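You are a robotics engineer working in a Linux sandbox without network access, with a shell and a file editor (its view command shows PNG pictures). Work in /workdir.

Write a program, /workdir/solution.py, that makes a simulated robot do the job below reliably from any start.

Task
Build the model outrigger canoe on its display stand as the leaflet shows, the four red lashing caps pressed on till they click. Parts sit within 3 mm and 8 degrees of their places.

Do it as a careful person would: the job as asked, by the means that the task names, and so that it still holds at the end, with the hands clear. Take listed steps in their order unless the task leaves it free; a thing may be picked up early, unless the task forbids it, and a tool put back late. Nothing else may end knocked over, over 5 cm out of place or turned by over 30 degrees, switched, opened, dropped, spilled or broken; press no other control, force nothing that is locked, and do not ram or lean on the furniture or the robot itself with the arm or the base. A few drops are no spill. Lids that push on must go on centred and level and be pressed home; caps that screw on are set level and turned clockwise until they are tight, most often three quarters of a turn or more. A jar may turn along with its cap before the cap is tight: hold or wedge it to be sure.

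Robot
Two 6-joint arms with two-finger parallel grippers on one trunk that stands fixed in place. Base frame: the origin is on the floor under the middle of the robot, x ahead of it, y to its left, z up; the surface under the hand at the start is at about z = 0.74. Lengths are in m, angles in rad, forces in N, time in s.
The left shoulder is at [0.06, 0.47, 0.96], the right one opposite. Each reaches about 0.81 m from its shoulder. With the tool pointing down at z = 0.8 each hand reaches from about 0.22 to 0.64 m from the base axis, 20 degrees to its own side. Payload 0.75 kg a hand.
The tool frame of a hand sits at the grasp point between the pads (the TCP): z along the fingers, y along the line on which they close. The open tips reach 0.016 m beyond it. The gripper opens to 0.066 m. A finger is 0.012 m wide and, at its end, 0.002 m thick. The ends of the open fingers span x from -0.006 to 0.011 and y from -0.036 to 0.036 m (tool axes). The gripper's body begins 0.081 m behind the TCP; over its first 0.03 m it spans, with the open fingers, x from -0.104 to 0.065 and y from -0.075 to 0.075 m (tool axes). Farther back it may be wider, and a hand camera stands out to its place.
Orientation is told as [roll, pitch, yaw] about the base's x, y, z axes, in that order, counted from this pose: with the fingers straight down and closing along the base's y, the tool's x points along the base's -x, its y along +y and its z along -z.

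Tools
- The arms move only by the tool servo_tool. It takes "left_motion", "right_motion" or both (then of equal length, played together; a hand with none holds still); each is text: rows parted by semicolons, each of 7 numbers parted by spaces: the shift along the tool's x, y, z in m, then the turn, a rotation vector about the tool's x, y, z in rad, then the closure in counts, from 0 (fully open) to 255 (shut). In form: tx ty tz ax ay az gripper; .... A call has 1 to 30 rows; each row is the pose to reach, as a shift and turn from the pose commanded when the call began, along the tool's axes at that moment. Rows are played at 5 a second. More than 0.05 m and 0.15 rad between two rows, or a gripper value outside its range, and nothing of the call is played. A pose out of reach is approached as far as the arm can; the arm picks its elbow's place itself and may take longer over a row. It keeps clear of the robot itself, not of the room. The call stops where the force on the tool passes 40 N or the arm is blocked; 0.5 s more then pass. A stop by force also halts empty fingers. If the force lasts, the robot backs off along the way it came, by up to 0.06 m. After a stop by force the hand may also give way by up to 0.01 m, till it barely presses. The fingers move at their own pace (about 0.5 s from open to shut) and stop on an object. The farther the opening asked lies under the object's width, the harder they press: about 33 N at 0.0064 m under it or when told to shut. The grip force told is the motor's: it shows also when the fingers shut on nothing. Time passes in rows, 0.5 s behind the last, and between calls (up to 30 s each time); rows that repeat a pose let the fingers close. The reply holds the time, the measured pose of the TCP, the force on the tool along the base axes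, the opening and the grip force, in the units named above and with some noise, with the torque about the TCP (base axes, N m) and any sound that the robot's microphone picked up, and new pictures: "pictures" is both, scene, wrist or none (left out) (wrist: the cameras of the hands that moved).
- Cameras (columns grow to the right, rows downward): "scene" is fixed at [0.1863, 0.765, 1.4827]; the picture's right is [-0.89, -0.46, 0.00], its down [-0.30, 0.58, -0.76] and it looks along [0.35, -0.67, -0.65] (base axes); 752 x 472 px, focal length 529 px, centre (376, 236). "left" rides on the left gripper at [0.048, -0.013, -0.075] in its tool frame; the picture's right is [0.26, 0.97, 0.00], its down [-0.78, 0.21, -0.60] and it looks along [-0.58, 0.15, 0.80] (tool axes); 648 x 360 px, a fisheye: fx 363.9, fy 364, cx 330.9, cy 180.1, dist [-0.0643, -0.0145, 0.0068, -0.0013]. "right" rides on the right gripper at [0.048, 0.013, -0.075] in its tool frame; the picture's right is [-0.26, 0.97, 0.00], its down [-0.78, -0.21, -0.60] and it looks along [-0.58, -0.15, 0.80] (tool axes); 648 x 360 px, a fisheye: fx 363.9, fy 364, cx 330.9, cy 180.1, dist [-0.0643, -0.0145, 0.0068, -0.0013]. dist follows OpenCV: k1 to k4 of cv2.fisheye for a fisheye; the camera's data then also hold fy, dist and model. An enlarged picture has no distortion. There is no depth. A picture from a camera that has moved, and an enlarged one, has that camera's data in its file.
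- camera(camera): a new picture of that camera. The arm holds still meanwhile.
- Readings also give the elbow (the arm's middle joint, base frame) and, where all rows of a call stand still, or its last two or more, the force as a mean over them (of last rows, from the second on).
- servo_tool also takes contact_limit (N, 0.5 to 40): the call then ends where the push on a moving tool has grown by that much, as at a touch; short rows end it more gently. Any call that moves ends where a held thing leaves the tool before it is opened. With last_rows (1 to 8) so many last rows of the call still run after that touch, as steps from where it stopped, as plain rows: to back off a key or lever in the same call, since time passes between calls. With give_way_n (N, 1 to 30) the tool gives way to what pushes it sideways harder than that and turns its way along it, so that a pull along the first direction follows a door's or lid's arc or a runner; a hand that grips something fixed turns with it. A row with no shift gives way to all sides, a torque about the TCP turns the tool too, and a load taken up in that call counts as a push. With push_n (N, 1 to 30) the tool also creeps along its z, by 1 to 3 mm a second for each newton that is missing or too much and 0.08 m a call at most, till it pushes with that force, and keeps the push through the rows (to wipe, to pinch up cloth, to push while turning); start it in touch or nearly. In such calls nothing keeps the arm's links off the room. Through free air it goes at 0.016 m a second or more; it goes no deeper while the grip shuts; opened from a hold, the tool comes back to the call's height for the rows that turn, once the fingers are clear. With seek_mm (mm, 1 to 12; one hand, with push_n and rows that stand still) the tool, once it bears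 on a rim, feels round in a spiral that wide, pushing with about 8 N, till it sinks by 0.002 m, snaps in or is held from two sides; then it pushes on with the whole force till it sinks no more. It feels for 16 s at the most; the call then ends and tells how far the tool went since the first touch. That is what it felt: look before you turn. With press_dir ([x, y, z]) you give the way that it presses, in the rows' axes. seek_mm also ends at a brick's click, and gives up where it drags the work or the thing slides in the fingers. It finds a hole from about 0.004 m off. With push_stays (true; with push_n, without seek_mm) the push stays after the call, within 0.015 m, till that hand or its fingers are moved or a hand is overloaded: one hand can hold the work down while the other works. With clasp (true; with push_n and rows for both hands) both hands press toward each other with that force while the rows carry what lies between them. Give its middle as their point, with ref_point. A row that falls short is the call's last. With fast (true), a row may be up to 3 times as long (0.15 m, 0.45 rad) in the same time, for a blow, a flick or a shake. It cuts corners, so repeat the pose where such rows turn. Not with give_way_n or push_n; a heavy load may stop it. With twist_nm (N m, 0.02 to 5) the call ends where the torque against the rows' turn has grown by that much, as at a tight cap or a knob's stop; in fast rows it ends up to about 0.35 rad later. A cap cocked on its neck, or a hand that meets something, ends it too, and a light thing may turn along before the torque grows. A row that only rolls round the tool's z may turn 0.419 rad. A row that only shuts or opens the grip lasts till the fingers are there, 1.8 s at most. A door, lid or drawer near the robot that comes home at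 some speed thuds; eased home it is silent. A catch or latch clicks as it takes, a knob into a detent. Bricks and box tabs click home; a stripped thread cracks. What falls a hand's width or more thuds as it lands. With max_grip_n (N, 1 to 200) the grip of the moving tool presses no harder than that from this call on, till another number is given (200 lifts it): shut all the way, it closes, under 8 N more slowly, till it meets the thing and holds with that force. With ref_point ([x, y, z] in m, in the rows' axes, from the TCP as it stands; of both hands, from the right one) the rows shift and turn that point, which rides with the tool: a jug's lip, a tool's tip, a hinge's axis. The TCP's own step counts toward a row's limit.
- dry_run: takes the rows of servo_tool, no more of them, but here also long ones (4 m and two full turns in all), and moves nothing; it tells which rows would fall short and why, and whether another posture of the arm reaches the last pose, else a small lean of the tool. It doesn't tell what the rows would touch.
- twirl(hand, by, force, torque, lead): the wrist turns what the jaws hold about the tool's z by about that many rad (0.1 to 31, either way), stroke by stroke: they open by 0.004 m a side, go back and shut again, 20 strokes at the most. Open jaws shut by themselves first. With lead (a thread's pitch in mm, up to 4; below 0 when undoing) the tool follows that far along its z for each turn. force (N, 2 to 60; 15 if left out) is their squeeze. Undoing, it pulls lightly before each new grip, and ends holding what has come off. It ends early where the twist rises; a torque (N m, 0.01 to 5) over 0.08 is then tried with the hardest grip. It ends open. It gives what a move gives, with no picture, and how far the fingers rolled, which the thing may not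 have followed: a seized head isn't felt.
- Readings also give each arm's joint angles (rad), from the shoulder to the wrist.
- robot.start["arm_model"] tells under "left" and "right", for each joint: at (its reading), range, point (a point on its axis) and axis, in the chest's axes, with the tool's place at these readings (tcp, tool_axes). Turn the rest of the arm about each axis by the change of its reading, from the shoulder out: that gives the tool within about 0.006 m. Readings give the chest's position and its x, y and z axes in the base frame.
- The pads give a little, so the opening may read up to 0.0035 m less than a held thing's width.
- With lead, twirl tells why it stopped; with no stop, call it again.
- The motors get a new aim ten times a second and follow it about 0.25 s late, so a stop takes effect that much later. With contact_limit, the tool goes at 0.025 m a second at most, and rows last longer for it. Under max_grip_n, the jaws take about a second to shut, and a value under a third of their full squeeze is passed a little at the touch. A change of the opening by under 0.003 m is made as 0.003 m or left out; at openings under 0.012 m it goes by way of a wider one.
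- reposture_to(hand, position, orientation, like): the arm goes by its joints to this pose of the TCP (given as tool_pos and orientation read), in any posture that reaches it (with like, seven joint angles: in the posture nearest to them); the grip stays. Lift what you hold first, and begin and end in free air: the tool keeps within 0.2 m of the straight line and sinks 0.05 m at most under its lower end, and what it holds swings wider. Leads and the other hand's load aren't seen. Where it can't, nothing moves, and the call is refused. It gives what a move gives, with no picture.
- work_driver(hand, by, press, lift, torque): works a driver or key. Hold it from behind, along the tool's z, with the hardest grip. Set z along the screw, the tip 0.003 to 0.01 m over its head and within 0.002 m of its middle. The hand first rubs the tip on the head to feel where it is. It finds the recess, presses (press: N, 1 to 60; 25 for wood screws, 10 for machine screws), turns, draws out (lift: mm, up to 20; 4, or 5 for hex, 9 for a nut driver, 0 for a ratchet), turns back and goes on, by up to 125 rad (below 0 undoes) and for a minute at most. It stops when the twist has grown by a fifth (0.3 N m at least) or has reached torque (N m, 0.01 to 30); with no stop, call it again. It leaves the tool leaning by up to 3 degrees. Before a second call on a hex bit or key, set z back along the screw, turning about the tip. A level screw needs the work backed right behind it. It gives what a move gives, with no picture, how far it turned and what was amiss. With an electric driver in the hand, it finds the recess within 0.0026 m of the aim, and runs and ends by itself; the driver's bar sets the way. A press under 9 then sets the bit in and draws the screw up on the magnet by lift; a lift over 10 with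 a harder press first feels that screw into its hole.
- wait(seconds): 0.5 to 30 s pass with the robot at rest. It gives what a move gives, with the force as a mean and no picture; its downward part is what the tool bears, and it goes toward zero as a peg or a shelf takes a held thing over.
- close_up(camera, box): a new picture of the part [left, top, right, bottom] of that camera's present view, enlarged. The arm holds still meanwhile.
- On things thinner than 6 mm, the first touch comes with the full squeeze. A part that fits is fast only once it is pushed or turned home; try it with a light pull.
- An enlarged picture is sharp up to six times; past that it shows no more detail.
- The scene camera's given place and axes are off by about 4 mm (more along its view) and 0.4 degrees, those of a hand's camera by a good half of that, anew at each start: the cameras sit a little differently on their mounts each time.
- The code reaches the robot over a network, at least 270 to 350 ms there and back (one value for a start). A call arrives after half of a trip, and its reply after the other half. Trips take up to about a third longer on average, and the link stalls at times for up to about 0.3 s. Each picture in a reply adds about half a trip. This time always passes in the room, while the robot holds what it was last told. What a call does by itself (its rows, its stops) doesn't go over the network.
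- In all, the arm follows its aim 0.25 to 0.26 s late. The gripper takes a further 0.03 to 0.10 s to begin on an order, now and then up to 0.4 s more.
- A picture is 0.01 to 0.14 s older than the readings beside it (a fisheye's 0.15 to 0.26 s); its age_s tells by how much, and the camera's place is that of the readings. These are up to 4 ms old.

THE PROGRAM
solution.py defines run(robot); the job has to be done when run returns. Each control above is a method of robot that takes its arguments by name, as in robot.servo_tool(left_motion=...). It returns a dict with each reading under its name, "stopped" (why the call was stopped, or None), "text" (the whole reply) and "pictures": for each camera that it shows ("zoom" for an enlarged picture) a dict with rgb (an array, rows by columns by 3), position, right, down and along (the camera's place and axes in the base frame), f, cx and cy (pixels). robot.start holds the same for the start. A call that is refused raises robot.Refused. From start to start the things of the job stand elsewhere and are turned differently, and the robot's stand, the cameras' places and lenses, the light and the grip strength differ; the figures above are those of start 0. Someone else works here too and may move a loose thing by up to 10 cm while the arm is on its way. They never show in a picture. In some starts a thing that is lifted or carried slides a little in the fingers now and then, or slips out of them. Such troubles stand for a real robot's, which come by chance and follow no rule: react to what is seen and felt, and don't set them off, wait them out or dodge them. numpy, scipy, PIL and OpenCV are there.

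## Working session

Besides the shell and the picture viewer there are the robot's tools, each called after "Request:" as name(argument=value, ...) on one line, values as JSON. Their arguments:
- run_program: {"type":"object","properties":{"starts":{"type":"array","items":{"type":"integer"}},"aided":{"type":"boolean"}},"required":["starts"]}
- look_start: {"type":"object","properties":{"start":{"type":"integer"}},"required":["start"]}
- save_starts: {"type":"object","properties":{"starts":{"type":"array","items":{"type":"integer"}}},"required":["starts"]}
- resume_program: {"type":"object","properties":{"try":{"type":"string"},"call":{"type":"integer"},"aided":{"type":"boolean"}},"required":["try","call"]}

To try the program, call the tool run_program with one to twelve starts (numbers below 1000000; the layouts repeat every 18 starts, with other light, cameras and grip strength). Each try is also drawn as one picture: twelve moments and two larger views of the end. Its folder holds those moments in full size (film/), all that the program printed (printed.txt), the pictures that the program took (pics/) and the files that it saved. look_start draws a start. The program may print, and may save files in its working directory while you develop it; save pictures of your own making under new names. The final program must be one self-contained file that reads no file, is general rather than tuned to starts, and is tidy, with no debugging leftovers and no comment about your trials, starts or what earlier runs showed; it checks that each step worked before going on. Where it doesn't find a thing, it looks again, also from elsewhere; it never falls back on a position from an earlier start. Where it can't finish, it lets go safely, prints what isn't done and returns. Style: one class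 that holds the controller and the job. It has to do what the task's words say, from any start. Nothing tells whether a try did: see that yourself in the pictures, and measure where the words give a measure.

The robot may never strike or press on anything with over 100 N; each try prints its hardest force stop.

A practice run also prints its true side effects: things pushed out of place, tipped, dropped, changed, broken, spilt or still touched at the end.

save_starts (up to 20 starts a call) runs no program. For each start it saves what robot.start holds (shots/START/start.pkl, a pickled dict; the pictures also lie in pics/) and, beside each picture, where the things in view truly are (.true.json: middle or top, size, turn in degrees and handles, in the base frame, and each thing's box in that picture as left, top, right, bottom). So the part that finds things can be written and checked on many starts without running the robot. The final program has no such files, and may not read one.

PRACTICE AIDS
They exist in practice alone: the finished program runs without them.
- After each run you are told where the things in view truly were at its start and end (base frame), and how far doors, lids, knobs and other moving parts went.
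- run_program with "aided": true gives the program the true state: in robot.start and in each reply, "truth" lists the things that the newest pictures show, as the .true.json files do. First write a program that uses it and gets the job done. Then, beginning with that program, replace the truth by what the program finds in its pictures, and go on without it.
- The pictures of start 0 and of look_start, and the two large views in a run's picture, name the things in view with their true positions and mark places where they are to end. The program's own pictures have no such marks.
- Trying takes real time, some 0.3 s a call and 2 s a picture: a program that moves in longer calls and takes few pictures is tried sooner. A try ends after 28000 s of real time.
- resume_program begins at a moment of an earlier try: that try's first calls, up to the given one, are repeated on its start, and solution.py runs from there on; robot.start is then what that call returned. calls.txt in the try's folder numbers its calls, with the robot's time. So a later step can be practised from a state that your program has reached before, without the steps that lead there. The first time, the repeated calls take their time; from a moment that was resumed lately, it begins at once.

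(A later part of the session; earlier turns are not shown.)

```bash
cd /workdir; ls; wc -l src/*.py; cat src/job.py
```

```text
dev
pics
runs
shots
solution.py
src
start0
v
    73 src/body.py
   488 src/core.py
   505 src/fit.py
   127 src/forms.py
   158 src/geo.py
   662 src/hands.py
   333 src/job.py
   118 src/kit.py
   246 src/seek.py
   141 src/shapes.py
   292 src/sight.py
  3143 total
from fit import *

# After so many seconds nothing new is begun.
PATIENCE = 5500


class Job(Fit):
    # -------------------------------------------------------------- bringing the stand within reach

    @staticmethod
    def stand_gaps(poses, points, with_hull):
        """For each pose of the stand, the gap between the points and its board, and the hull's place on it if asked."""
        points = points[np.unique((points[:, :2] / 0.006).round(), axis=0, return_index=True)[1], :2]
        local = (points - poses[:, None, :2, 3]) @ poses[:, :2, :2]
        gaps = (np.abs(local) - TOPS["stand"][:2]).max(2)
        if with_hull:
            gaps = np.minimum(gaps, (np.abs(local - [0, 0.055]) - [0.205, 0.022]).max(2))
        return gaps.min(1, initial=1)

    def work_cost(self, poses, points):
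        """How badly the stand would suit the work: it should lie across, near the front, between the arms and with room around it.

        Till the float is on it, the reach to that one's cradles counts most.
        """
        (x, y), first = poses[:, :2, 3].T, self.steps[1]
        cost = (np.maximum(x - self.front, 4 * (self.front - x)) / 0.06 + (y / 0.09) ** 2 + np.arcsin(np.abs(poses[:, 0, 0]).clip(0, 1)) / 0.3
                + np.clip(1 - self.stand_gaps(poses, points, True) / 0.035, 0, 1.3))
        if first.done:
            return cost
        tools = poses[:, None] @ first.T @ KINDS["float"].tools.reshape(-1, 4, 4)
        reach = np.min([self.awkwardness(hand, tools, 0.02, first.depth + 0.02).min(1) for hand in HANDS], 0)
        return 0.5 * cost + np.minimum(1.5 * reach, 6)

    def best_drag(self, hands, without=(), elbow=0):
        """The best way for one of the hands to drag the stand, were these things gone, with its elbow bent by at least so much."""
        stand = self.the("stand")
        W, grasps, solid = self.pose(stand), KINDS["stand"].grasps, self.cloud([stand, *without])
        riders = np.concatenate([solid, *[apply(self.pose(thing), thing.form.skin) for thing in self.things if thing.parent is stand]])
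        turns = (np.pi / 2 - heading(W)) % np.pi - np.array([0, np.pi])
        moves = itertools.product(np.linspace(0, self.front - W[0, 3], 13), (0, 0.02, -0.02, 0.05, -0.05, 0.08, -0.08, 0.12, -0.12, -0.16),
                                  [turn * share for turn in turns if abs(turn) < 1.9 for share in (1, 0.7, 0.35)] + [0])
        paths = np.array([[frame(rotation(Z * turn * share) @ W[:3, :3], W[:3, 3] + np.array([x, y, 0]) * share) for share in np.linspace(0, 1, 9)]
                          for x, y, turn in moves])
        points = solid[norm(solid[:, :2] - W[:2, 3] + [0.1, 0], axis=1) < 0.45]
        gaps = np.array([self.stand_gaps(paths[:, i], points, self.the("hull").parent is stand) for i in range(9)]).T
        costs = self.work_cost(paths[:, -1], points) + np.maximum(0, 0.5 - gaps[:, 2:].min(1) / 0.04)
        starts = {hand: self.stances("stand", W, hand, riders, 0.01)[0] for hand in hands}
        for i in np.argsort(costs):
            if (gaps[i] >= np.minimum(gaps[i, 0] - MM + 0.002 * np.arange(9), 0.007)).all():
                tools, options = paths[i, [0, 2, 5, 8], None] @ KINDS["stand"].tools[:, 0], []
                for hand in hands:
                    usable = np.nonzero(np.isfinite(starts[hand]) & (self.solve(hand, tools)[..., 2] > elbow).all(0))[0]
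                    options += zip(starts[hand][usable] + self.awkwardness(hand, tools[1:, usable], WIDEST, 0.01).max(0), itertools.repeat(hand), usable)
                for cost, hand, j in sorted(options)[:3]:
                    if np.isfinite(cost + sum(self.tightness(hand, T, grasps[j].width, solid) for T in tools[1:, j])):
                        return Record(cost=costs[i], path=paths[i], hand=hand, grasp=grasps[j], effort=cost)
        return Record(cost=np.inf, path=W[None], effort=0)

    def drag(self, path, hand, grasp):
        stand = self.the("stand")
        riders = [thing for thing in self.things if thing.parent is stand]
        self.make_room(hand, path[::4] @ grasp.T)
        self.doubt(thing.step for thing in riders)
        for thing in riders:
            self.loosen(thing, [2, 0.5, 2], 0.015, self.pose(thing))
        self.pick(stand, hand, grasp)
        self.play(hand, [self.solve(hand, shifted(W, Z * (self.pose(stand)[2, 3] - W[2, 3])) @ inverse(stand.T)) for W in path[1:]], 0.06, learn=False)
        pivot, self.drags = frame(p=apply(self.tool(hand), PAD)), self.drags + 1
        self.release(hand, None)
        self.lay(stand, 3, 0.08, pivot)
        self.peer(hand, apply(self.pose(stand), np.array([[0.06, 0, 0.04], [-0.06, 0, 0.04]])), (0.26, 0.36), across=[0.5 * X, 0.5 * Y])
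        if not self.look(self.arms[hand].camera, [stand, *riders[:2]])[0] > FAIR:
            self.lose(stand, "the stand is not where it was dragged")

    def clear_way(self, without=()):
        """Parks the small parts that keep the stand from a good place, as far as there is room for them."""
        stuck, board = [], self.the("stand").form.skin[::4]
        for _ in range(6):
            loose = [thing for thing in self.loose() if thing.kind not in BOATS and not any(thing is other for other in stuck)
                     and self.pose(thing)[2, 3] < TABLE + 0.015 and self.ground(self.pose(thing)[:3, 3]) == TABLE]
            best = self.best_drag(HANDS, [*without, *loose])
            if not best.cost + 0.7 < self.best_drag(HANDS, without).cost:
                return
            clouds = [apply(self.pose(thing), thing.form.skin) for thing in loose]
            gaps = [min(self.stand_gaps(best.path, points, False).min(), self.stand_gaps(best.path[-1:], points, True)[0] - 0.012) for points in clouds]
            blocks = [thing for i in np.argsort(gaps) for thing in [loose[i]] if gaps[i] < 0.008 and np.isfinite(self.access(thing)[0])]
            if not blocks:
                return
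            keep_out = np.concatenate([*[apply(W, board * 1.1) for W in best.path], apply(best.path[-1], board * [1.55, 1.2, 1])])
            if len(self.free_spots(blocks[0], self.cloud(blocks[:1]), keep_out)[0]) < 10:
                stuck.append(blocks[0])
            else:
                self.park(blocks[0], keep_out)

    def empty_hands(self, but=None):
        for hand, arm in self.arms.items():
            if arm.load and arm.load is not but:
                self.set_aside(hand)

    def make_lane(self, without=()):
        """Clears the stand's way as well as can be done, and leaves the hands empty."""
        def attempt():
            self.empty_hands()
            self.clear_way(without)

        self.try_to(attempt, tries=3)
        self.recover()
        self.empty_hands()

    def bring_stand(self, good_enough=lambda: False):
        """Drags the stand toward the robot, as far as there is room or till it is good enough; each further drag has to promise more."""
        stand = self.the("stand")
        for _ in range(5):
            self.recheck()
            if good_enough():
                return
            worth = self.work_cost(self.pose(stand)[None], self.cloud([stand]))[0] - 0.45 - 0.25 * max(0, self.drags - 4)
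            for elbow in (STRETCHED + 0.02, STRETCHED - 0.03, 0):
                best = self.best_drag(self.free_hands(), elbow=elbow)
                self.note("drag %.2f -> %.2f at %.2f" % (worth, best.cost, elbow))
                if best.cost < worth:
                    break
            else:
                return
            self.drag(best.path, best.hand, best.grasp)

    def hold_up(self, step):
        """Takes the float or the hull out of the stand's way, with the hand that is not needed for dragging."""
        stand, thing, finish = self.the("stand"), step.thing, {}
        for hand in HANDS:
            best = self.best_drag([OTHER[hand]], [thing])
            here, stand.T = stand.T, best.path[-1]
            finish[hand] = np.minimum(self.finishing(step, thing)[hand], 3 + self.leverage(step)) + 2 * min(best.cost, 20) + 0.3 * best.effort
            stand.T = here
        self.retire(self.fetch(thing, finish, 0))

    def make_way(self, step):
        """Brings the cradles for the float or the hull within easy reach."""
        def cost():
            return min(costs.min() for costs in self.finishing(step, step.thing).values())

        if step.kind == "float":
            self.bring_stand(lambda: cost() < 1.5)
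            if cost() > 2.2 and step.thing.parent is None:
                self.hold_up(step)
                self.bring_stand(lambda: cost() < 1)
        else:
            if step.thing.parent is None:
                self.make_lane([step.thing])
                self.hold_up(step)
            self.bring_stand()

    def bring_canoe(self):
        """Drags the stand on with the hull and the float on it, if it does not yet suit the work."""
        stand = self.the("stand")
        if self.work_cost(self.pose(stand)[None], self.cloud([stand]))[0] > 0.5:
            self.make_lane()
            self.bring_stand()

    # -------------------------------------------------------------- the job

    def choose(self, step):
        """Takes the loose part of the step's kind that is easiest to get at."""
        loose = [thing for thing in self.things if thing.kind == step.kind and thing.step is None]
        if not any(thing.found for thing in loose):
            self.find_again(loose[0])
        step.thing = min((thing for thing in loose if thing.found), key=lambda thing: self.access(thing)[0])
        step.thing.step = step

    def install(self, step):
        self.recheck()
        if step.thing is None:
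            self.choose(step)
        thing, stand = step.thing, self.the("stand")
        if thing.parent is stand:
            self.reconsider(step)
        elif self.carries(step):
            raise RuntimeError("the %s has come off with other parts on it" % step.kind)
        if thing.parent is not stand or not self.in_place(step):
            self.empty_hands(thing)
            if not self.carries(step):
                self.place(step)
            elif step.kind in BOATS:
                self.reseat(step)
                self.reconsider(step)
        if step.kind == "tiki":
            self.face(thing, 6)
        if not self.in_place(step):
            raise Setback("the %s does not sit right" % step.kind)
        step.done = True

    def place(self, step):
        """Takes a step's part from wherever it is to its place."""
        thing, stand = step.thing, self.the("stand")
        if not thing.found:
            self.find_again(thing)
        if step.kind in BOATS and thing.parent is not stand:
            self.make_way(step)
        if step.kind == "tiki" and thing.parent is None:
            self.face(thing, 3)
        hand = self.fetch(thing, self.finishing(step, thing))
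        self.fit(step, hand)
        self.release(hand, stand)
        if not self.shows(step, hand):
            self.reconsider(step)

    def recheck(self):
        """Looks again at the parts that may have been knocked out of their places, and puts them right."""
        for step in self.steps:
            if step.suspect:
                step.suspect = step.done = False
                self.note("recheck", step.kind)
                self.try_to(self.install, step, tries=6)

    def recover(self):
        """After a setback: finds out what the hands still hold, and looks for what has been lost."""
        for hand, arm in self.arms.items():
            thing = arm.load
            if thing and self.opening(hand) < max(arm.held_at - 0.012, min(0.6 * MM, arm.held_at / 2)):
                arm.load = None
                self.forget(thing, fallen=True)
                self.slide(hand, shifted(self.tool(hand), Z * 0.03))
            elif thing is self.the("stand"):
                self.release(hand, None)
                self.forget(thing)
        for thing in self.things:
            if not thing.found and (thing.seen_at is not None or thing.kind == "stand" and thing.step):
                self.find_again(thing)

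    def persist(self, action, *arguments, tries=7):
        """Does something, recovering from its setbacks."""
        for attempt in range(tries):
            if self.reading["t"] > PATIENCE:
                raise RuntimeError("the job takes too long")
            try:
                if attempt:
                    self.recover()
                return action(*arguments)
            except (Setback, ValueError, LookupError) as setback:
                self.note("SETBACK", repr(setback))
                print("At %.0f s: %s" % (self.reading["t"], setback))
                last = setback
        raise Setback(last)

    def try_to(self, action, *arguments, tries):
        """The same for something that the rest of the job does not depend on."""
        with contextlib.suppress(Setback):
            self.persist(action, *arguments, tries=tries)

    def review(self):
        """Looks the canoe over from several sides, and reopens the steps whose parts are not as they should be."""
        self.doubt(self.steps[1:3])
        self.recheck()
        stand, rays, doubted = self.the("stand"), [], [step for step in self.steps[1:] if step.done and step.kind not in BOATS]
        for hand in 3 * HANDS:
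            if not doubted:
                break
            self.retire(OTHER[hand])
            points = np.array([self.middle(step.thing) for step in doubted])
            size = norm(points - points.mean(0), axis=1).max()
            if self.peer(hand, points, (0.18 + 0.6 * size, 0.28 + 0.6 * size), across=rays):
                camera = self.arms[hand].camera
                rays.append(0.7 * unit(points.mean(0) - self.pose(camera)[:3, 3]))
                self.loosen(stand, [1, 1, 0.1], [0.001, 0.001, 0.004])
                self.look(camera, [stand, self.the("hull"), self.the("float")])
                for step in [step for step in doubted if unit(apply(inverse(self.pose(camera)), self.middle(step.thing))) @ unit([0, -0.15, 1]) > 0.8]:
                    self.loosen(step.thing, 0.5, 0.012 if len(step.points) == 1 else 0.004, self.pose(step.thing))
                    score = self.look(camera, [step.thing, step.hosts[0].thing])[0]
                    self.note("review", step.kind, round(score, 2), self.rel(step))
                    if score > FAIR and self.in_place(step):
                        doubted = [other for other in doubted if other is not step]
        for step in doubted:
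            step.done = False

    def build(self):
        self.persist(self.survey)
        stand, first = self.the("stand"), self.steps[0]
        stand.step, first.thing, first.done = first, stand, True
        self.snap("step0")
        self.carry_on()

    def press_caps(self):
        caps = [step for step in self.steps if step.kind == "cap" and step.done]
        for host in self.steps[2], self.steps[1]:
            pair = [cap for cap in caps if cap.hosts[0] is host]
            clicks = min(len(caps), self.clicks + sum(not cap.clicked for cap in pair))
            if len(pair) == 2 and clicks > self.clicks:
                self.try_to(self.press, pair, clicks, tries=6)

    def carry_on(self):
        stand = self.the("stand")
        for _ in range(3):
            for step in self.steps:
                if not step.done and all(host.thing and host.thing.parent is stand or host.done for host in step.hosts):
                    self.note("-----", [other is step for other in self.steps].index(True), step.kind)
                    self.try_to(self.install, step, tries=3 if step.thing and step.thing.parent is stand else 8 + 4 * (step.kind in BOATS))
                    if step.kind == "hull" and step.done:
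                        self.try_to(self.bring_canoe, tries=3)
                    if step.kind == "cap":
                        self.press_caps()
                    self.snap("step%d" % [other is step for other in self.steps].index(True))
            self.press_caps()
            if all(step.done for step in self.steps):
                self.try_to(self.straighten, tries=3)
            self.try_to(self.review, tries=3)
            if all(step.done for step in self.steps) and self.clicks >= 4:
                return

    def let_down(self, hand):
        """Lowers what a hand holds till it bears on something, and lets go of it there."""
        with contextlib.suppress(Setback):
            self.slide(hand, self.grounded(hand, self.tool(hand)), learn=False, contact_limit=8)
        self.release(hand, None)

    def finish(self):
        """Puts down what the hands still hold, takes them clear and tells what is left to do."""
        for hand, arm in self.arms.items():
            for action in (self.set_aside, self.set_aside, self.let_down, self.retire, self.retire):
                if arm.load or action == self.retire:
                    with contextlib.suppress(Setback):
                        action(hand)
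        undone = [step.kind for step in self.steps if not step.done] + ["click of a cap"] * max(0, 4 - self.clicks)
        print("Not done: " + ", ".join(undone) if undone else "The canoe is built.")


def run(robot):
    job = Job(robot)
    try:
        job.build()
    except (Setback, RuntimeError) as reason:
        print(reason)
    finally:
        job.finish()
```

```bash
cd /workdir; ls runs | tail -20; d=$(ls -d runs/*059*113* 2>/dev/null || ls -d runs/059*); echo $d; ls $d | head -30
```

```text
057_start86
057_start88
057_start90
057_start95
058_start100
058_start101
058_start102
058_start103
058_start104
058_start105
058_start106
058_start107
059_start108
059_start109
059_start110
059_start111
059_start112
059_start113
059_start114
059_start115
runs/059_start113
calls.txt
film
film.png
layout.pkl
log.txt
moves.pkl
o
pics
printed.txt
snap_step0_82.pkl
snap_step10_554.pkl
snap_step11_621.pkl
snap_step17_699.pkl
snap_step18_732.pkl
snap_step1_133.pkl
snap_step2_424.pkl
snap_step2_743.pkl
snap_step2_754.pkl
solution.py
```

```bash
cd /workdir; cat src/hands.py | sed -n 1,400p
```

```text
from core import *

REST = np.array([0.24, 0.42, 1.07])
# Parts of a larger radius don't fit into a close picture of their joints.
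LONG = 0.035
# The probes for raking, as frames on the tool: the shut fingertips, and the end of a paddle that is held by its blade.
FINGERTIPS, PADDLE_END = frame(p=TIP + X * 0.0055), frame(p=PAD + Z * 0.094)


class Hands(Core):
    def note(self, *words):
        pass

    # -------------------------------------------------------------- looking

    def look(self, camera, things, points=None, margin=0.012):
        """Photographs the points, or else the things, and fits the things to the picture."""
        if points is None:
            points = np.concatenate([apply(self.pose(thing), thing.form.corners) for thing in things])
        return self.match(self.photograph(camera, points, margin), things)

    def viewpoint(self, hand, points, distances, busy=(), across=(), unlike=(), without=()):
        """A pose from which the hand's camera sees the points, apart from the busy points and not along the ways across."""
        arm, centre, now = self.arms[hand], np.mean(points, 0), self.joints(hand)
        ahead, options = apply(arm.camera.T, unit(np.array([0, -0.25, 1]))) - arm.camera.T[:3, 3], []
        for yaw, pitch, roll, distance in self.random.uniform([-2.4, -1.0, -0.6, distances[0]], [2.4, 0.9, 0.6, distances[1]], (500, 4)):
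            R = rotation(Z * (yaw - 0.5 * SIDE[hand])) @ rotation(Y * pitch) @ rotation(X * roll) @ DOWN
            eye = centre - R @ ahead * distance
            options.append((frame(R, eye - R @ arm.camera.T[:3, 3]), eye))
        here = self.pose(arm.camera)
        if unit(apply(inverse(here), centre)) @ unit([0, -0.2, 1]) > 0.9 and distances[0] * 0.8 < norm(here[:3, 3] - centre) < distances[1] * 1.1:
            options.append((self.tool(hand), here[:3, 3]))
        rated = []
        for T, eye in options:
            q, ray = self.solve(hand, T), unit(centre - eye)
            if leeway(q) > 0.1 and q[2] > STRETCHED + 0.05 and T[0, 3] > 0.16 and ray[2] < -0.25:
                cost = norm(centre - eye) / distances[1] + 0.1 * norm(q - now) + sum(2 * (ray @ way) ** 2 for way in across) + sum(3 * max(0, ray @ way + 0.2) ** 2 for way in unlike)
                rated.append((cost + max(0, 0.3 - leeway(q)), T, q, eye))
        bodies = [(form, W) for thing, form, W, _ in self.bodies(arm.camera)
                  if not any(thing is t for t in without) and not (thing == "finger" and norm(W[:3, 3] - self.tool(hand)[:3, 3]) < 0.04)]
        solid, best = self.obstacles(hand), (np.inf, None)
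        for cost, T, q, eye in sorted(rated, key=lambda option: option[0]):
            if cost >= best[0]:
                break
            if self.clearance(hand, q, solid, self.opening(hand), self.load(hand)) > 0.025 and (
                    not len(busy) or self.clearance(hand, q, busy, WIDEST) > 0.028):
                shown = unhidden(points - eye, np.arange(len(points)), [(form, shifted(W, -eye), -1 * MM) for form, W in bodies])
                best = min(best, (cost + 3 * (1 - len(shown) / len(points)), T), key=lambda option: option[0])
        return best[1]

    def travel(self, hand, T, opening=None, insist=True):
        """Goes to T around all that is in the way, setting the fingers to the opening meanwhile; the other hand may have to yield."""
        goal = self.solve(hand, T)
        if leeway(goal) < -0.04:
            raise Setback("out of the %s hand's reach" % hand)
        if self.clearance(hand, goal, self.cloud(), opening or self.opening(hand), furniture=False) < -2 * MM:
            raise Setback("no room for the %s hand" % hand)
        try:
            path = self.route(hand, goal, max(opening or 0, self.opening(hand)), not insist)
        except Setback:
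            if not insist:
                raise
            self.retire(OTHER[hand], False)
            return self.travel(hand, T, opening, False)
        if opening is not None:
            self.arms[hand].closure = int(np.interp(opening, *CLOSURES))
        self.play(hand, path, 0.25)

    def peer(self, hand, points, distances, opening=WIDEST, **demands):
        """Takes the hand to a viewpoint, if there is one."""
        T = self.viewpoint(hand, points, distances, **demands)
        if T is not None:
            self.travel(hand, T, None if self.arms[hand].load else opening)
        return T is not None

    def retire(self, hand, insist=True):
        """Takes the hand out of the way, turned so that what it holds has room."""
        load, points = self.load(hand), self.cloud()
        poses = [frame(rotation(Z * yaw) @ DOWN, REST * [1, SIDE[hand], 1]) for yaw in (0, np.pi / 2, -np.pi / 2)]
        T = max(poses, key=lambda T: min(0.025, self.clearance(hand, self.solve(hand, T), points, WIDEST, load))) if load else poses[0]
        if norm((self.tool(hand) - T)[:3, 3]) > 0.04:
            self.travel(hand, T, None if load else WIDEST, insist)

    # -------------------------------------------------------------- choosing grasps

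    def goal(self, step):
        """Where a step's part belongs, given where the parts that hold it are."""
        frames = [self.pose(host.thing) @ inverse(host.T) @ step.T for host in step.hosts]
        points = np.array([apply(W, point) for W, point in zip(frames, step.points)])
        R = frames[0][:3, :3]
        if len(points) == 2:
            R = swing(R @ unit(step.points[1] - step.points[0]), unit(points[1] - points[0])) @ R
        return frame(R, points.mean(0) - R @ step.points.mean(0))

    def awkwardness(self, hand, T, width, lift=0.04):
        """A cost for the hand to stand at each T, go up by lift and back off, minding only its joints and the table."""
        q = self.solve(hand, T)
        room = leeway(q)
        free = (room > 0.03) & (tip_height(T, spread_for(width)) > TABLE) & (headroom(T, BODY[hand].corners) > 7 * MM)
        near = T[free]
        free[free] = np.minimum(*[leeway(self.solve(hand, shifted(near, way))) for way in (Z * lift, near[..., :3, 2] * -0.045)]) > 0
        lean = np.arccos(np.clip(-T[..., 2, 2], -1, 1))
        return np.where(free, 3 * np.maximum(0, 0.3 - room) + 4 * np.maximum(0, STRETCHED + 0.1 - q[..., 2]) + 0.5 * lean**2, np.inf)

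    def tightness(self, hand, T, width, points):
        """A cost for how near the points the hand comes at T and on its way in."""
        gap = self.clearance(hand, self.solve(hand, T), points, spread_for(width), furniture=False)
        if gap < 2.5 * MM or self.clearance(hand, self.solve(hand, T @ frame(p=Z * -0.045)), points, spread_for(width), furniture=False) < 4 * MM:
            return np.inf
        return max(0, 1 - gap / (8 * MM))

    def stances(self, name, W, hand, points, lift=0.04, askew=0):
        """For each grasp of a part at W, the least cost, and the turn of the part that has it."""
        spec = KINDS[name]
        points = points[norm(points - apply(W, spec.form.centre), axis=1) < spec.form.radius + 0.33]
        tools, widths = skewed(W @ spec.tools, spec.widths, askew)
        tools = raised(tools, widths)
        rough = self.awkwardness(hand, tools, widths, lift) + np.where(widths > WIDEST - 6 * MM, np.inf, 0)
        costs, turns = np.full(len(tools), np.inf), np.zeros(len(tools), int)
        for i, width in enumerate(widths[:, 0]):
            for j in np.argsort(rough[i]):
                if rough[i, j] >= costs[i] - 0.1:
                    break
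                costs[i], turns[i] = min((costs[i], turns[i]), (rough[i, j] + self.tightness(hand, tools[i, j], width, points), j))
        return costs, turns

    def free_hands(self, thing=None):
        return [hand for hand, arm in self.arms.items() if arm.load is None or arm.load is thing]

    def access(self, thing, without=()):
        """The cost of taking up a part, and how far askew the fingers have to come for it."""
        points = self.cloud([thing, *without])
        for askew in (0,) if thing.kind not in ("seat", "boom", "prow") or thing.parent else (0, 0.35, -0.35, 0.7, -0.7, 0.95, -0.95):
            cost = min([self.stances(thing.kind, self.pose(thing), hand, points, askew=askew)[0].min() for hand in self.free_hands(thing)], default=np.inf)
            if np.isfinite(cost):
                return cost + 3 * abs(askew), askew
        return np.inf, 0

    @staticmethod
    def leverage(step):
        """For each grasp, a cost for being beside the part's weight and far from its joints."""
        spec = KINDS[step.kind]
        return np.array([norm((g.point - spec.weight_at)[:2]) / 0.06 + norm(g.point - step.points.mean(0)) / 0.15 for g in spec.grasps])

    def blind(self, step, hand, T, width):
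        """Tells whether the single joint of a long part that is held at T is hidden from that hand's own camera."""
        form, camera = KINDS[step.kind].form, self.arms[hand].camera
        if form.radius < LONG or len(step.points) > 1:
            return False
        back = inverse(camera.T)
        points = apply(back @ T, thinned((form.skin + 0.7 * MM * form.normals)[norm(form.skin - step.points[0], axis=1) < 0.012], 40))
        covers = [(form, back @ T, -0.2 * MM), *[(finger, back @ frame(p=Y * side * width / 2), MM) for side, finger in FINGERS.items()]]
        pixels = self.pixels(camera, points)
        return len(unhidden(points, np.nonzero(((pixels > 0) & (pixels < camera.size)).all(1))[0], covers)) < 0.15 * len(points)

    def blindness(self, step, hand):
        """For each grasp, a cost for the part's being right before the lens of the hand's camera, or its joint out of sight."""
        spec = KINDS[step.kind]
        gaps = cKDTree(spec.form.skin).query([apply(grasp.T, self.arms[hand].camera.T[:3, 3]) for grasp in spec.grasps])[0]
        return 3 * np.clip(2 - gaps / 0.023, 0, 1) + [1.2 * self.blind(step, hand, inverse(grasp.T), grasp.width) for grasp in spec.grasps]

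    def free_spots(self, thing, points, keep_out=np.zeros((0, 3))):
        """Poses in which the part could be put down on the table, with a cost for each."""
        spec, (near, far, right, left) = KINDS[thing.kind], self.table
        low = cKDTree(np.concatenate([points[::3], keep_out[::3]])[:, :2])
        upright = spec.rests[0][2, 2] > 0.999
        for count in (700, 4000):
            poses = np.array([placed(x, y, TABLE / MM, yaw) @ rest for rest in spec.rests[:2] + spec.rests[:1]
                              for x, y, yaw in self.random.uniform([near / MM, right / MM, 0], [far / MM, left / MM, 7], (count, 3))])
            outline = thinned(spec.form.skin, 40) @ poses[:, :2, :3].transpose(0, 2, 1) + poses[:, None, :2, 3]
            room = np.minimum(low.query(outline, distance_upper_bound=0.06)[0].min(1), 0.06)
            free = ((outline > [near + 0.025, right]) & (outline < [far, left])).all((1, 2)) & (room > 0.018)
            if free.sum() > 40:
                break
        return poses[free], ((0.06 - room) / 0.04 + (poses[:, 2, 2] < 0.999) * 1.5 * upright)[free]

    def pair_gap(self, spec, hand, mine, theirs):
        """The gap between the two grippers when they hold one part, the grasps given by their flat indices."""
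        key = (mine, theirs)[::SIDE[hand]]
        if key not in spec.gaps:
            (A, a), (B, b) = [(spec.tools.reshape(-1, 4, 4)[i], spread_for(spec.widths[i // len(spec.turns), 0])) for i in key]
            spec.gaps[key] = -1 if A[:3, 2] @ B[:3, 2] > 0.55 or norm(apply(A, PAD) - apply(B, PAD)) < 0.018 else min(
                gripper_gap("left", apply(inverse(A) @ B, gripper_points("right", b, 5)), a),
                gripper_gap("right", apply(inverse(B) @ A, gripper_points("left", a, 5)), b))
        return spec.gaps[key]

    def plan(self, thing, finish, changes=2):
        """The cheapest way to end up holding a part, given the cost of finishing with each hand and grasp.

        Gives the cost and the first hold: hand, grasp, turn of the part, and the change of grasp that follows, if any.
        """
        spec, points, held = KINDS[thing.kind], self.cloud([thing]), getattr(thing.parent, "hand", None)
        count, askew, hands = len(spec.grasps), 0 if held else self.access(thing)[1], self.free_hands(thing)
        if held:
            start = {held: (np.where(np.arange(count) == self.nearest_grasp(thing)[0], 0, np.inf), np.zeros(count, int))}
        else:
            start = {hand: self.stances(thing.kind, self.pose(thing), hand, points, askew=askew) for hand in hands}
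        values = {hand: finish[hand] if hand in hands else np.full(count, np.inf) for hand in HANDS}
        nexts, stops = {hand: [None] * count for hand in hands}, None
        for depth in range(changes + 1):
            cost, hand, i = min((cost, hand, i) for hand in start for i, cost in enumerate(start[hand][0] + values[hand]))
            if cost < 3 * (depth + 1) or depth == changes or all(np.isinf(costs).all() for costs in values.values()):
                return cost, Record(hand=hand, grasp=spec.grasps[i], turn=spec.turns[start[hand][1][i]], change=nexts[hand][i], askew=askew)
            stops = stops or self.stops(thing, points)
            better = {hand: values[hand].copy() for hand in HANDS}
            for hand, change in itertools.product(hands, (self.relay, self.handover)):
                for i, cost, how in change(spec, hand, stops, values):
                    if cost < better[hand][i]:
                        better[hand][i], nexts[hand][i] = cost, how
            values = better

    def exposure(self, hand, tools, widths, solid):
        """A cost for the hand to stand in the air at each of these poses and back off, minding its joints and the points in a tree."""
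        costs, points = 0.3 * self.awkwardness(hand, tools, widths, 0), gripper_points(hand, WIDEST)
        points = np.concatenate([points, points - Z * 0.075])
        points, free = points[np.unique((points / 0.04).round(), axis=0, return_index=True)[1]], np.isfinite(costs)
        gaps = solid.query(points @ tools[free, :3, :3].transpose(0, 2, 1) + tools[free, None, :3, 3], distance_upper_bound=0.035)[0]
        costs[free] += np.where(np.isfinite(gaps).any(1), np.inf, 0)
        return costs

    def stops(self, thing, points):
        """Poses on the table and in the air in which a part could change its grasp, with each hand's cost of each grasp there."""
        spec = KINDS[thing.kind]
        spots, costs = self.free_spots(thing, points)
        near, far = np.sort([norm(spots[:, :2, 3] - SHOULDER[hand][:2], axis=1) for hand in HANDS], 0)
        some = np.argsort(costs + 6 * far + 30 * np.maximum(0, near - 0.58) + self.random.uniform(0, 1.5, len(costs)))[:40 if len(spec.turns) > 2 else 160]
        air = np.array([frame(R, centre - R @ spec.weight_at) for R, centre in zip(
            Rotation.random(400, self.random).as_matrix(), self.random.uniform([0.27, -0.13, 0.93], [0.42, 0.13, 1.09], (400, 3)))])
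        solid = cKDTree(points)
        air = air[[len(spec.turns) <= 2 and solid.query(apply(W, thinned(spec.form.skin, 40)))[0].min() > 0.05
                   and apply(W, spec.form.corners)[:, 2].min() > TABLE + 0.05 for W in air]]
        table = {hand: self.awkwardness(hand, raised(spots[some, None, None] @ spec.tools, spec.widths), spec.widths) for hand in HANDS}
        aloft = {hand: self.exposure(hand, air[:, None, None] @ spec.tools, spec.widths, solid) for hand in HANDS}
        return Record(points=points, spots=spots[some], spot_costs=costs[some], table=table, air=air, aloft=aloft)

    def relay(self, spec, hand, stops, values):
        """For each of the hand's grasps, the best place to put the part down and take it anew."""
        def checked(hand, costs, spot):
            """The least of the costs (by grasp and turn) at a spot that has room for the hand."""
            for flat in np.argsort(costs, axis=None)[:6]:
                i, j = divmod(flat, costs.shape[1])
                if np.isfinite(costs[i, j]):
                    width = spec.grasps[i].width
                    cost = costs[i, j] + self.tightness(hand, raised(stops.spots[spot] @ spec.tools[i, j], width), width, stops.points[::2])
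                    if np.isfinite(cost):
                        return cost, j
            return np.inf, 0

        onward = stops.spot_costs + [min(checked(other, stops.table[other][spot] + values[other][:, None], spot)[0] for other in HANDS)
                                     for spot in range(len(stops.spots))]
        totals = stops.table[hand] + onward[:, None, None] + 2
        for i in range(len(spec.grasps)):
            for spot in np.argsort(totals[:, i].min(1))[:4]:
                cost, j = checked(hand, np.where(np.arange(len(spec.grasps))[:, None] == i, totals[spot], np.inf), spot)
                if np.isfinite(cost):
                    yield i, cost, Record(T=stops.spots[spot] @ spec.turns[j], taker=None)
                    break

    def handover(self, spec, hand, stops, values):
        """For each of the hand's grasps, the best pose and grasp in which the other hand takes the part over."""
        other, turns = OTHER[hand], len(spec.turns)
        if not len(stops.air):
            return
        takes = (stops.aloft[other] + values[other][:, None]).reshape(len(stops.air), -1)
        takers = [j for j in np.argsort(takes.min(0))[:70] if np.isfinite(takes[:, j].min())]
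        for i in range(len(spec.grasps) if takers else 0):
            totals, best = stops.aloft[hand][:, i, :1] + takes[:, takers] + 2, (np.inf, None)
            for k in np.argsort(totals.min(0)):
                stop = totals[:, k].argmin()
                if totals[stop, k] >= best[0]:
                    break
                gap = self.pair_gap(spec, hand, i * turns, takers[k])
                cost = totals[stop, k] + 2 * max(0, 1 - gap / (16 * MM))
                if gap > 7 * MM and cost < best[0]:
                    best = cost, Record(T=stops.air[stop], taker=spec.grasps[takers[k] // turns], turn=spec.turns[takers[k] % turns])
            yield i, *best

    def nearest_grasp(self, thing):
        """The indices of the grasp and turn that come closest to how a part is held."""
        spec = KINDS[thing.kind]
        off = thing.T @ spec.tools
        misses = norm(off[..., :3, :3] @ PAD + off[..., :3, 3] - PAD, axis=-1) / 0.02 + norm(off[..., :3, :3] - np.eye(3), axis=(-2, -1))
        return np.unravel_index(misses.argmin(), misses.shape)

    # -------------------------------------------------------------- taking and letting go

    def rename(self, thing, turn):
        """Gives a symmetric part the frame that is turned by turn."""
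        A = adjoint(inverse(turn))
        thing.T = thing.T @ turn
        self.covariance[thing.at] = A @ self.covariance[thing.at]
        self.covariance[:, thing.at] = self.covariance[:, thing.at] @ A.T

    def settle(self, hand, T, point, within, tries=4, speed=0.05):
        """Goes to T and corrects till the point (in the tool's frame) is within these mm along the base axes."""
        for _ in range(tries):
            miss = apply(self.tool(hand), point) - apply(T, point)
            if norm(miss / (np.array(within) * MM)) < 1 and angle(self.tool(hand), T) < 0.012:
                return
            self.slide(hand, T, speed)

    def make_room(self, hand, poses, load=None):
        """Sends the other hand to its rest if it is in the way of these poses."""
        other = OTHER[hand]
        points = self.arm_cloud(other, self.joints(other), self.opening(other), self.load(other))
        if any(self.clearance(hand, self.solve(hand, T), points, WIDEST, load, furniture=False) < 0.028 for T in poses):
            self.retire(other)

    def size_up(self, thing, hand):
        """Looks at a flat part in the other hand from its broad side; tells whether that has shown how it sits."""
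        W, camera, rays = self.pose(thing), self.arms[hand].camera, []
        for _ in range(2):
            if not self.peer(hand, apply(W, thinned(thing.form.skin, 12)), np.add((0.1, 0.24), thing.form.radius),
                             across=[W[:3, 2], 0.7 * W[:3, 0], *rays], without=[thing]):
                break
            if self.regain(thing, [camera, thing.parent.camera])[0] > GOOD:
                return True
            rays.append(0.8 * unit(self.middle(thing) - self.pose(camera)[:3, 3]))
        return False

    def pick(self, thing, hand, grasp, askew=0):
        arm, opening = self.arms[hand], spread_for(skewed(grasp.T, grasp.width, askew)[1])

        def stance(back):
            return raised(*skewed(self.pose(thing) @ grasp.T, grasp.width, askew)) @ frame(p=-Z * back)

        giver = getattr(thing.parent, "hand", None)
        sure = giver and thing.parent.grasp.spins and self.size_up(thing, hand)
        if not giver:
            self.make_room(hand, [stance(0), stance(0.045), shifted(stance(0), Z * 0.05)], (thing.form, inverse(grasp.T)))
        wide = self.clearance(hand, self.solve(hand, stance(0.045)), self.obstacles(hand), WIDEST) > 8 * MM
        self.travel(hand, stance(0.045), WIDEST if wide else opening, not giver)
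        if sure:
            self.loosen(thing, 0.3, [0.004, 0.004, 0.05], self.pose(thing))
        else:
            self.loosen(thing, [1.5, 1.5, 0.2], [0.003, 0.003, 0.02])
        if sure or not giver:
            self.sighted(arm.camera, thing, sure=sure)
        elif not self.regain(thing, [arm.camera, self.arms[giver].camera]).any():
            raise Setback("the %s can't be made out in the hand" % thing.kind)
        arm.closure, arm.grasp = int(np.interp(opening, *CLOSURES)), grasp
        self.slide(hand, stance(0.02))
        self.sighted(arm.camera, thing, apply(self.pose(thing), grasp.point), sure)
        self.slide(hand, stance(0))
        self.settle(hand, stance(0), PAD, [1.6, 1.6, 1.6], 3)
        self.grip(hand, 0)
        self.note("grip", thing.kind, hand, round(self.opening(hand) / MM, 1), round(grasp.width / MM, 1))
        if not -5 * MM < self.opening(hand) - grasp.width < 2.5 * MM or self.opening(hand) < 0.8 * MM:
            self.open_and_leave(hand)
            self.lose(thing, "the fingers did not close on the %s" % thing.kind)
        self.attach(thing, arm)
        arm.load, arm.held_at, thing.propped = thing, self.opening(hand), False
        if giver:
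            self.open_and_leave(giver)
        point, closing, axis = apply(thing.T, grasp.point), thing.T[:3, :3] @ grasp.T[:3, 1], thing.T[:3, 2]
        R = swing(unit(Y - axis * axis[1]) if grasp.spins else closing, Y)
        thing.T = frame(R, point * [1, 0, 1] - R @ point) @ thing.T
        self.loosen(thing, np.add([0.7, 0.7, 0.5], 4 * abs(askew)), [0.015, 0.025, 0.015 + 0.04 * grasp.spins], self.pads(hand))

    def pads(self, hand):
        """The frame between the pads: they close along its y, and its z is the held part's as nearly as can be."""
        x, _, z = self.arms[hand].load.T[:3, 2]
        return self.tool(hand) @ frame(rotation(Y * math.atan2(x, z)), PAD)

    def forget(self, thing, fallen=False):
        thing.lingers = not hasattr(thing.parent, "hand")
        self.attach(thing, None)
        thing.found, thing.fallen, thing.seen_at = False, thing.fallen or fallen, self.middle(thing)

    def lose(self, thing, why, fallen=False):
        """Gives up a thing's pose, unless it is in a hand, and with it the step."""
        if not hasattr(thing.parent, "hand"):
            self.forget(thing, fallen)
        raise Setback(why)

    def sighted(self, camera, thing, point=None, sure=False):
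        """Refines a thing's pose, or that of its part around a point between the fingers; unless it is sure, the picture has to bear it out."""
        things = [thing, *(self.fingers(camera.parent) if point is not None else [])]
        points = None if point is None else [point, *[apply(self.pose(finger), PAD) for finger in things[1:]]]
        scores = self.look(camera, things, points, 0.02 if point is None else min(0.045, 0.012 + thing.form.radius))
        self.note("  sighted", thing.kind, scores)
        if not sure and scores[0] < (FAIR if point is None else POOR) and not self.regain(thing, [camera]).any():
            self.lose(thing, "the %s is not where it was" % thing.kind)

    def slack(self, thing):
        """How a thing may have shifted, in the fingers, in its joints or where it stands: a frame, and mm and rad along its axes."""
        if hasattr(thing.parent, "hand"):
            spins = thing.parent.grasp.spins
            return self.pads(thing.parent.hand), np.array([6 - 4 * spins, 0.5, 6]), np.array([0.02, 0.4 - 0.2 * spins, 0.02 + 0.2 * spins])
        if thing.parent:
            return self.pose(thing), np.array([2, 2, 4]), np.array([0.05, 0.05, 0.1])
        return frame(p=self.middle(thing)), np.array([5, 5, 2]), np.array([0.04, 0.04, 0.15])

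    def regain(self, thing, cameras):
        """Searches pictures of a whole thing for it near its last pose; gives their scores, or zeros if they don't show it."""
        W, (about, shift, turn) = self.pose(thing), self.slack(thing)
        views = [self.expose(self.photograph(camera, apply(W, thing.form.corners), 0.03), self.things) for camera in cameras]
        steps = self.random.normal(size=(1500, 6)) * np.r_[shift * MM, turn]
        poses = np.array([about @ twist(step) for step in steps]) @ inverse(about) @ W
        best = best_poses(views, thing.form, poses, 0.3 * shift + 0.6, 0.15 * turn + 0.01, apply(inverse(W), about[:3, 3]), 8, about[:3, :3])[0][0]
```

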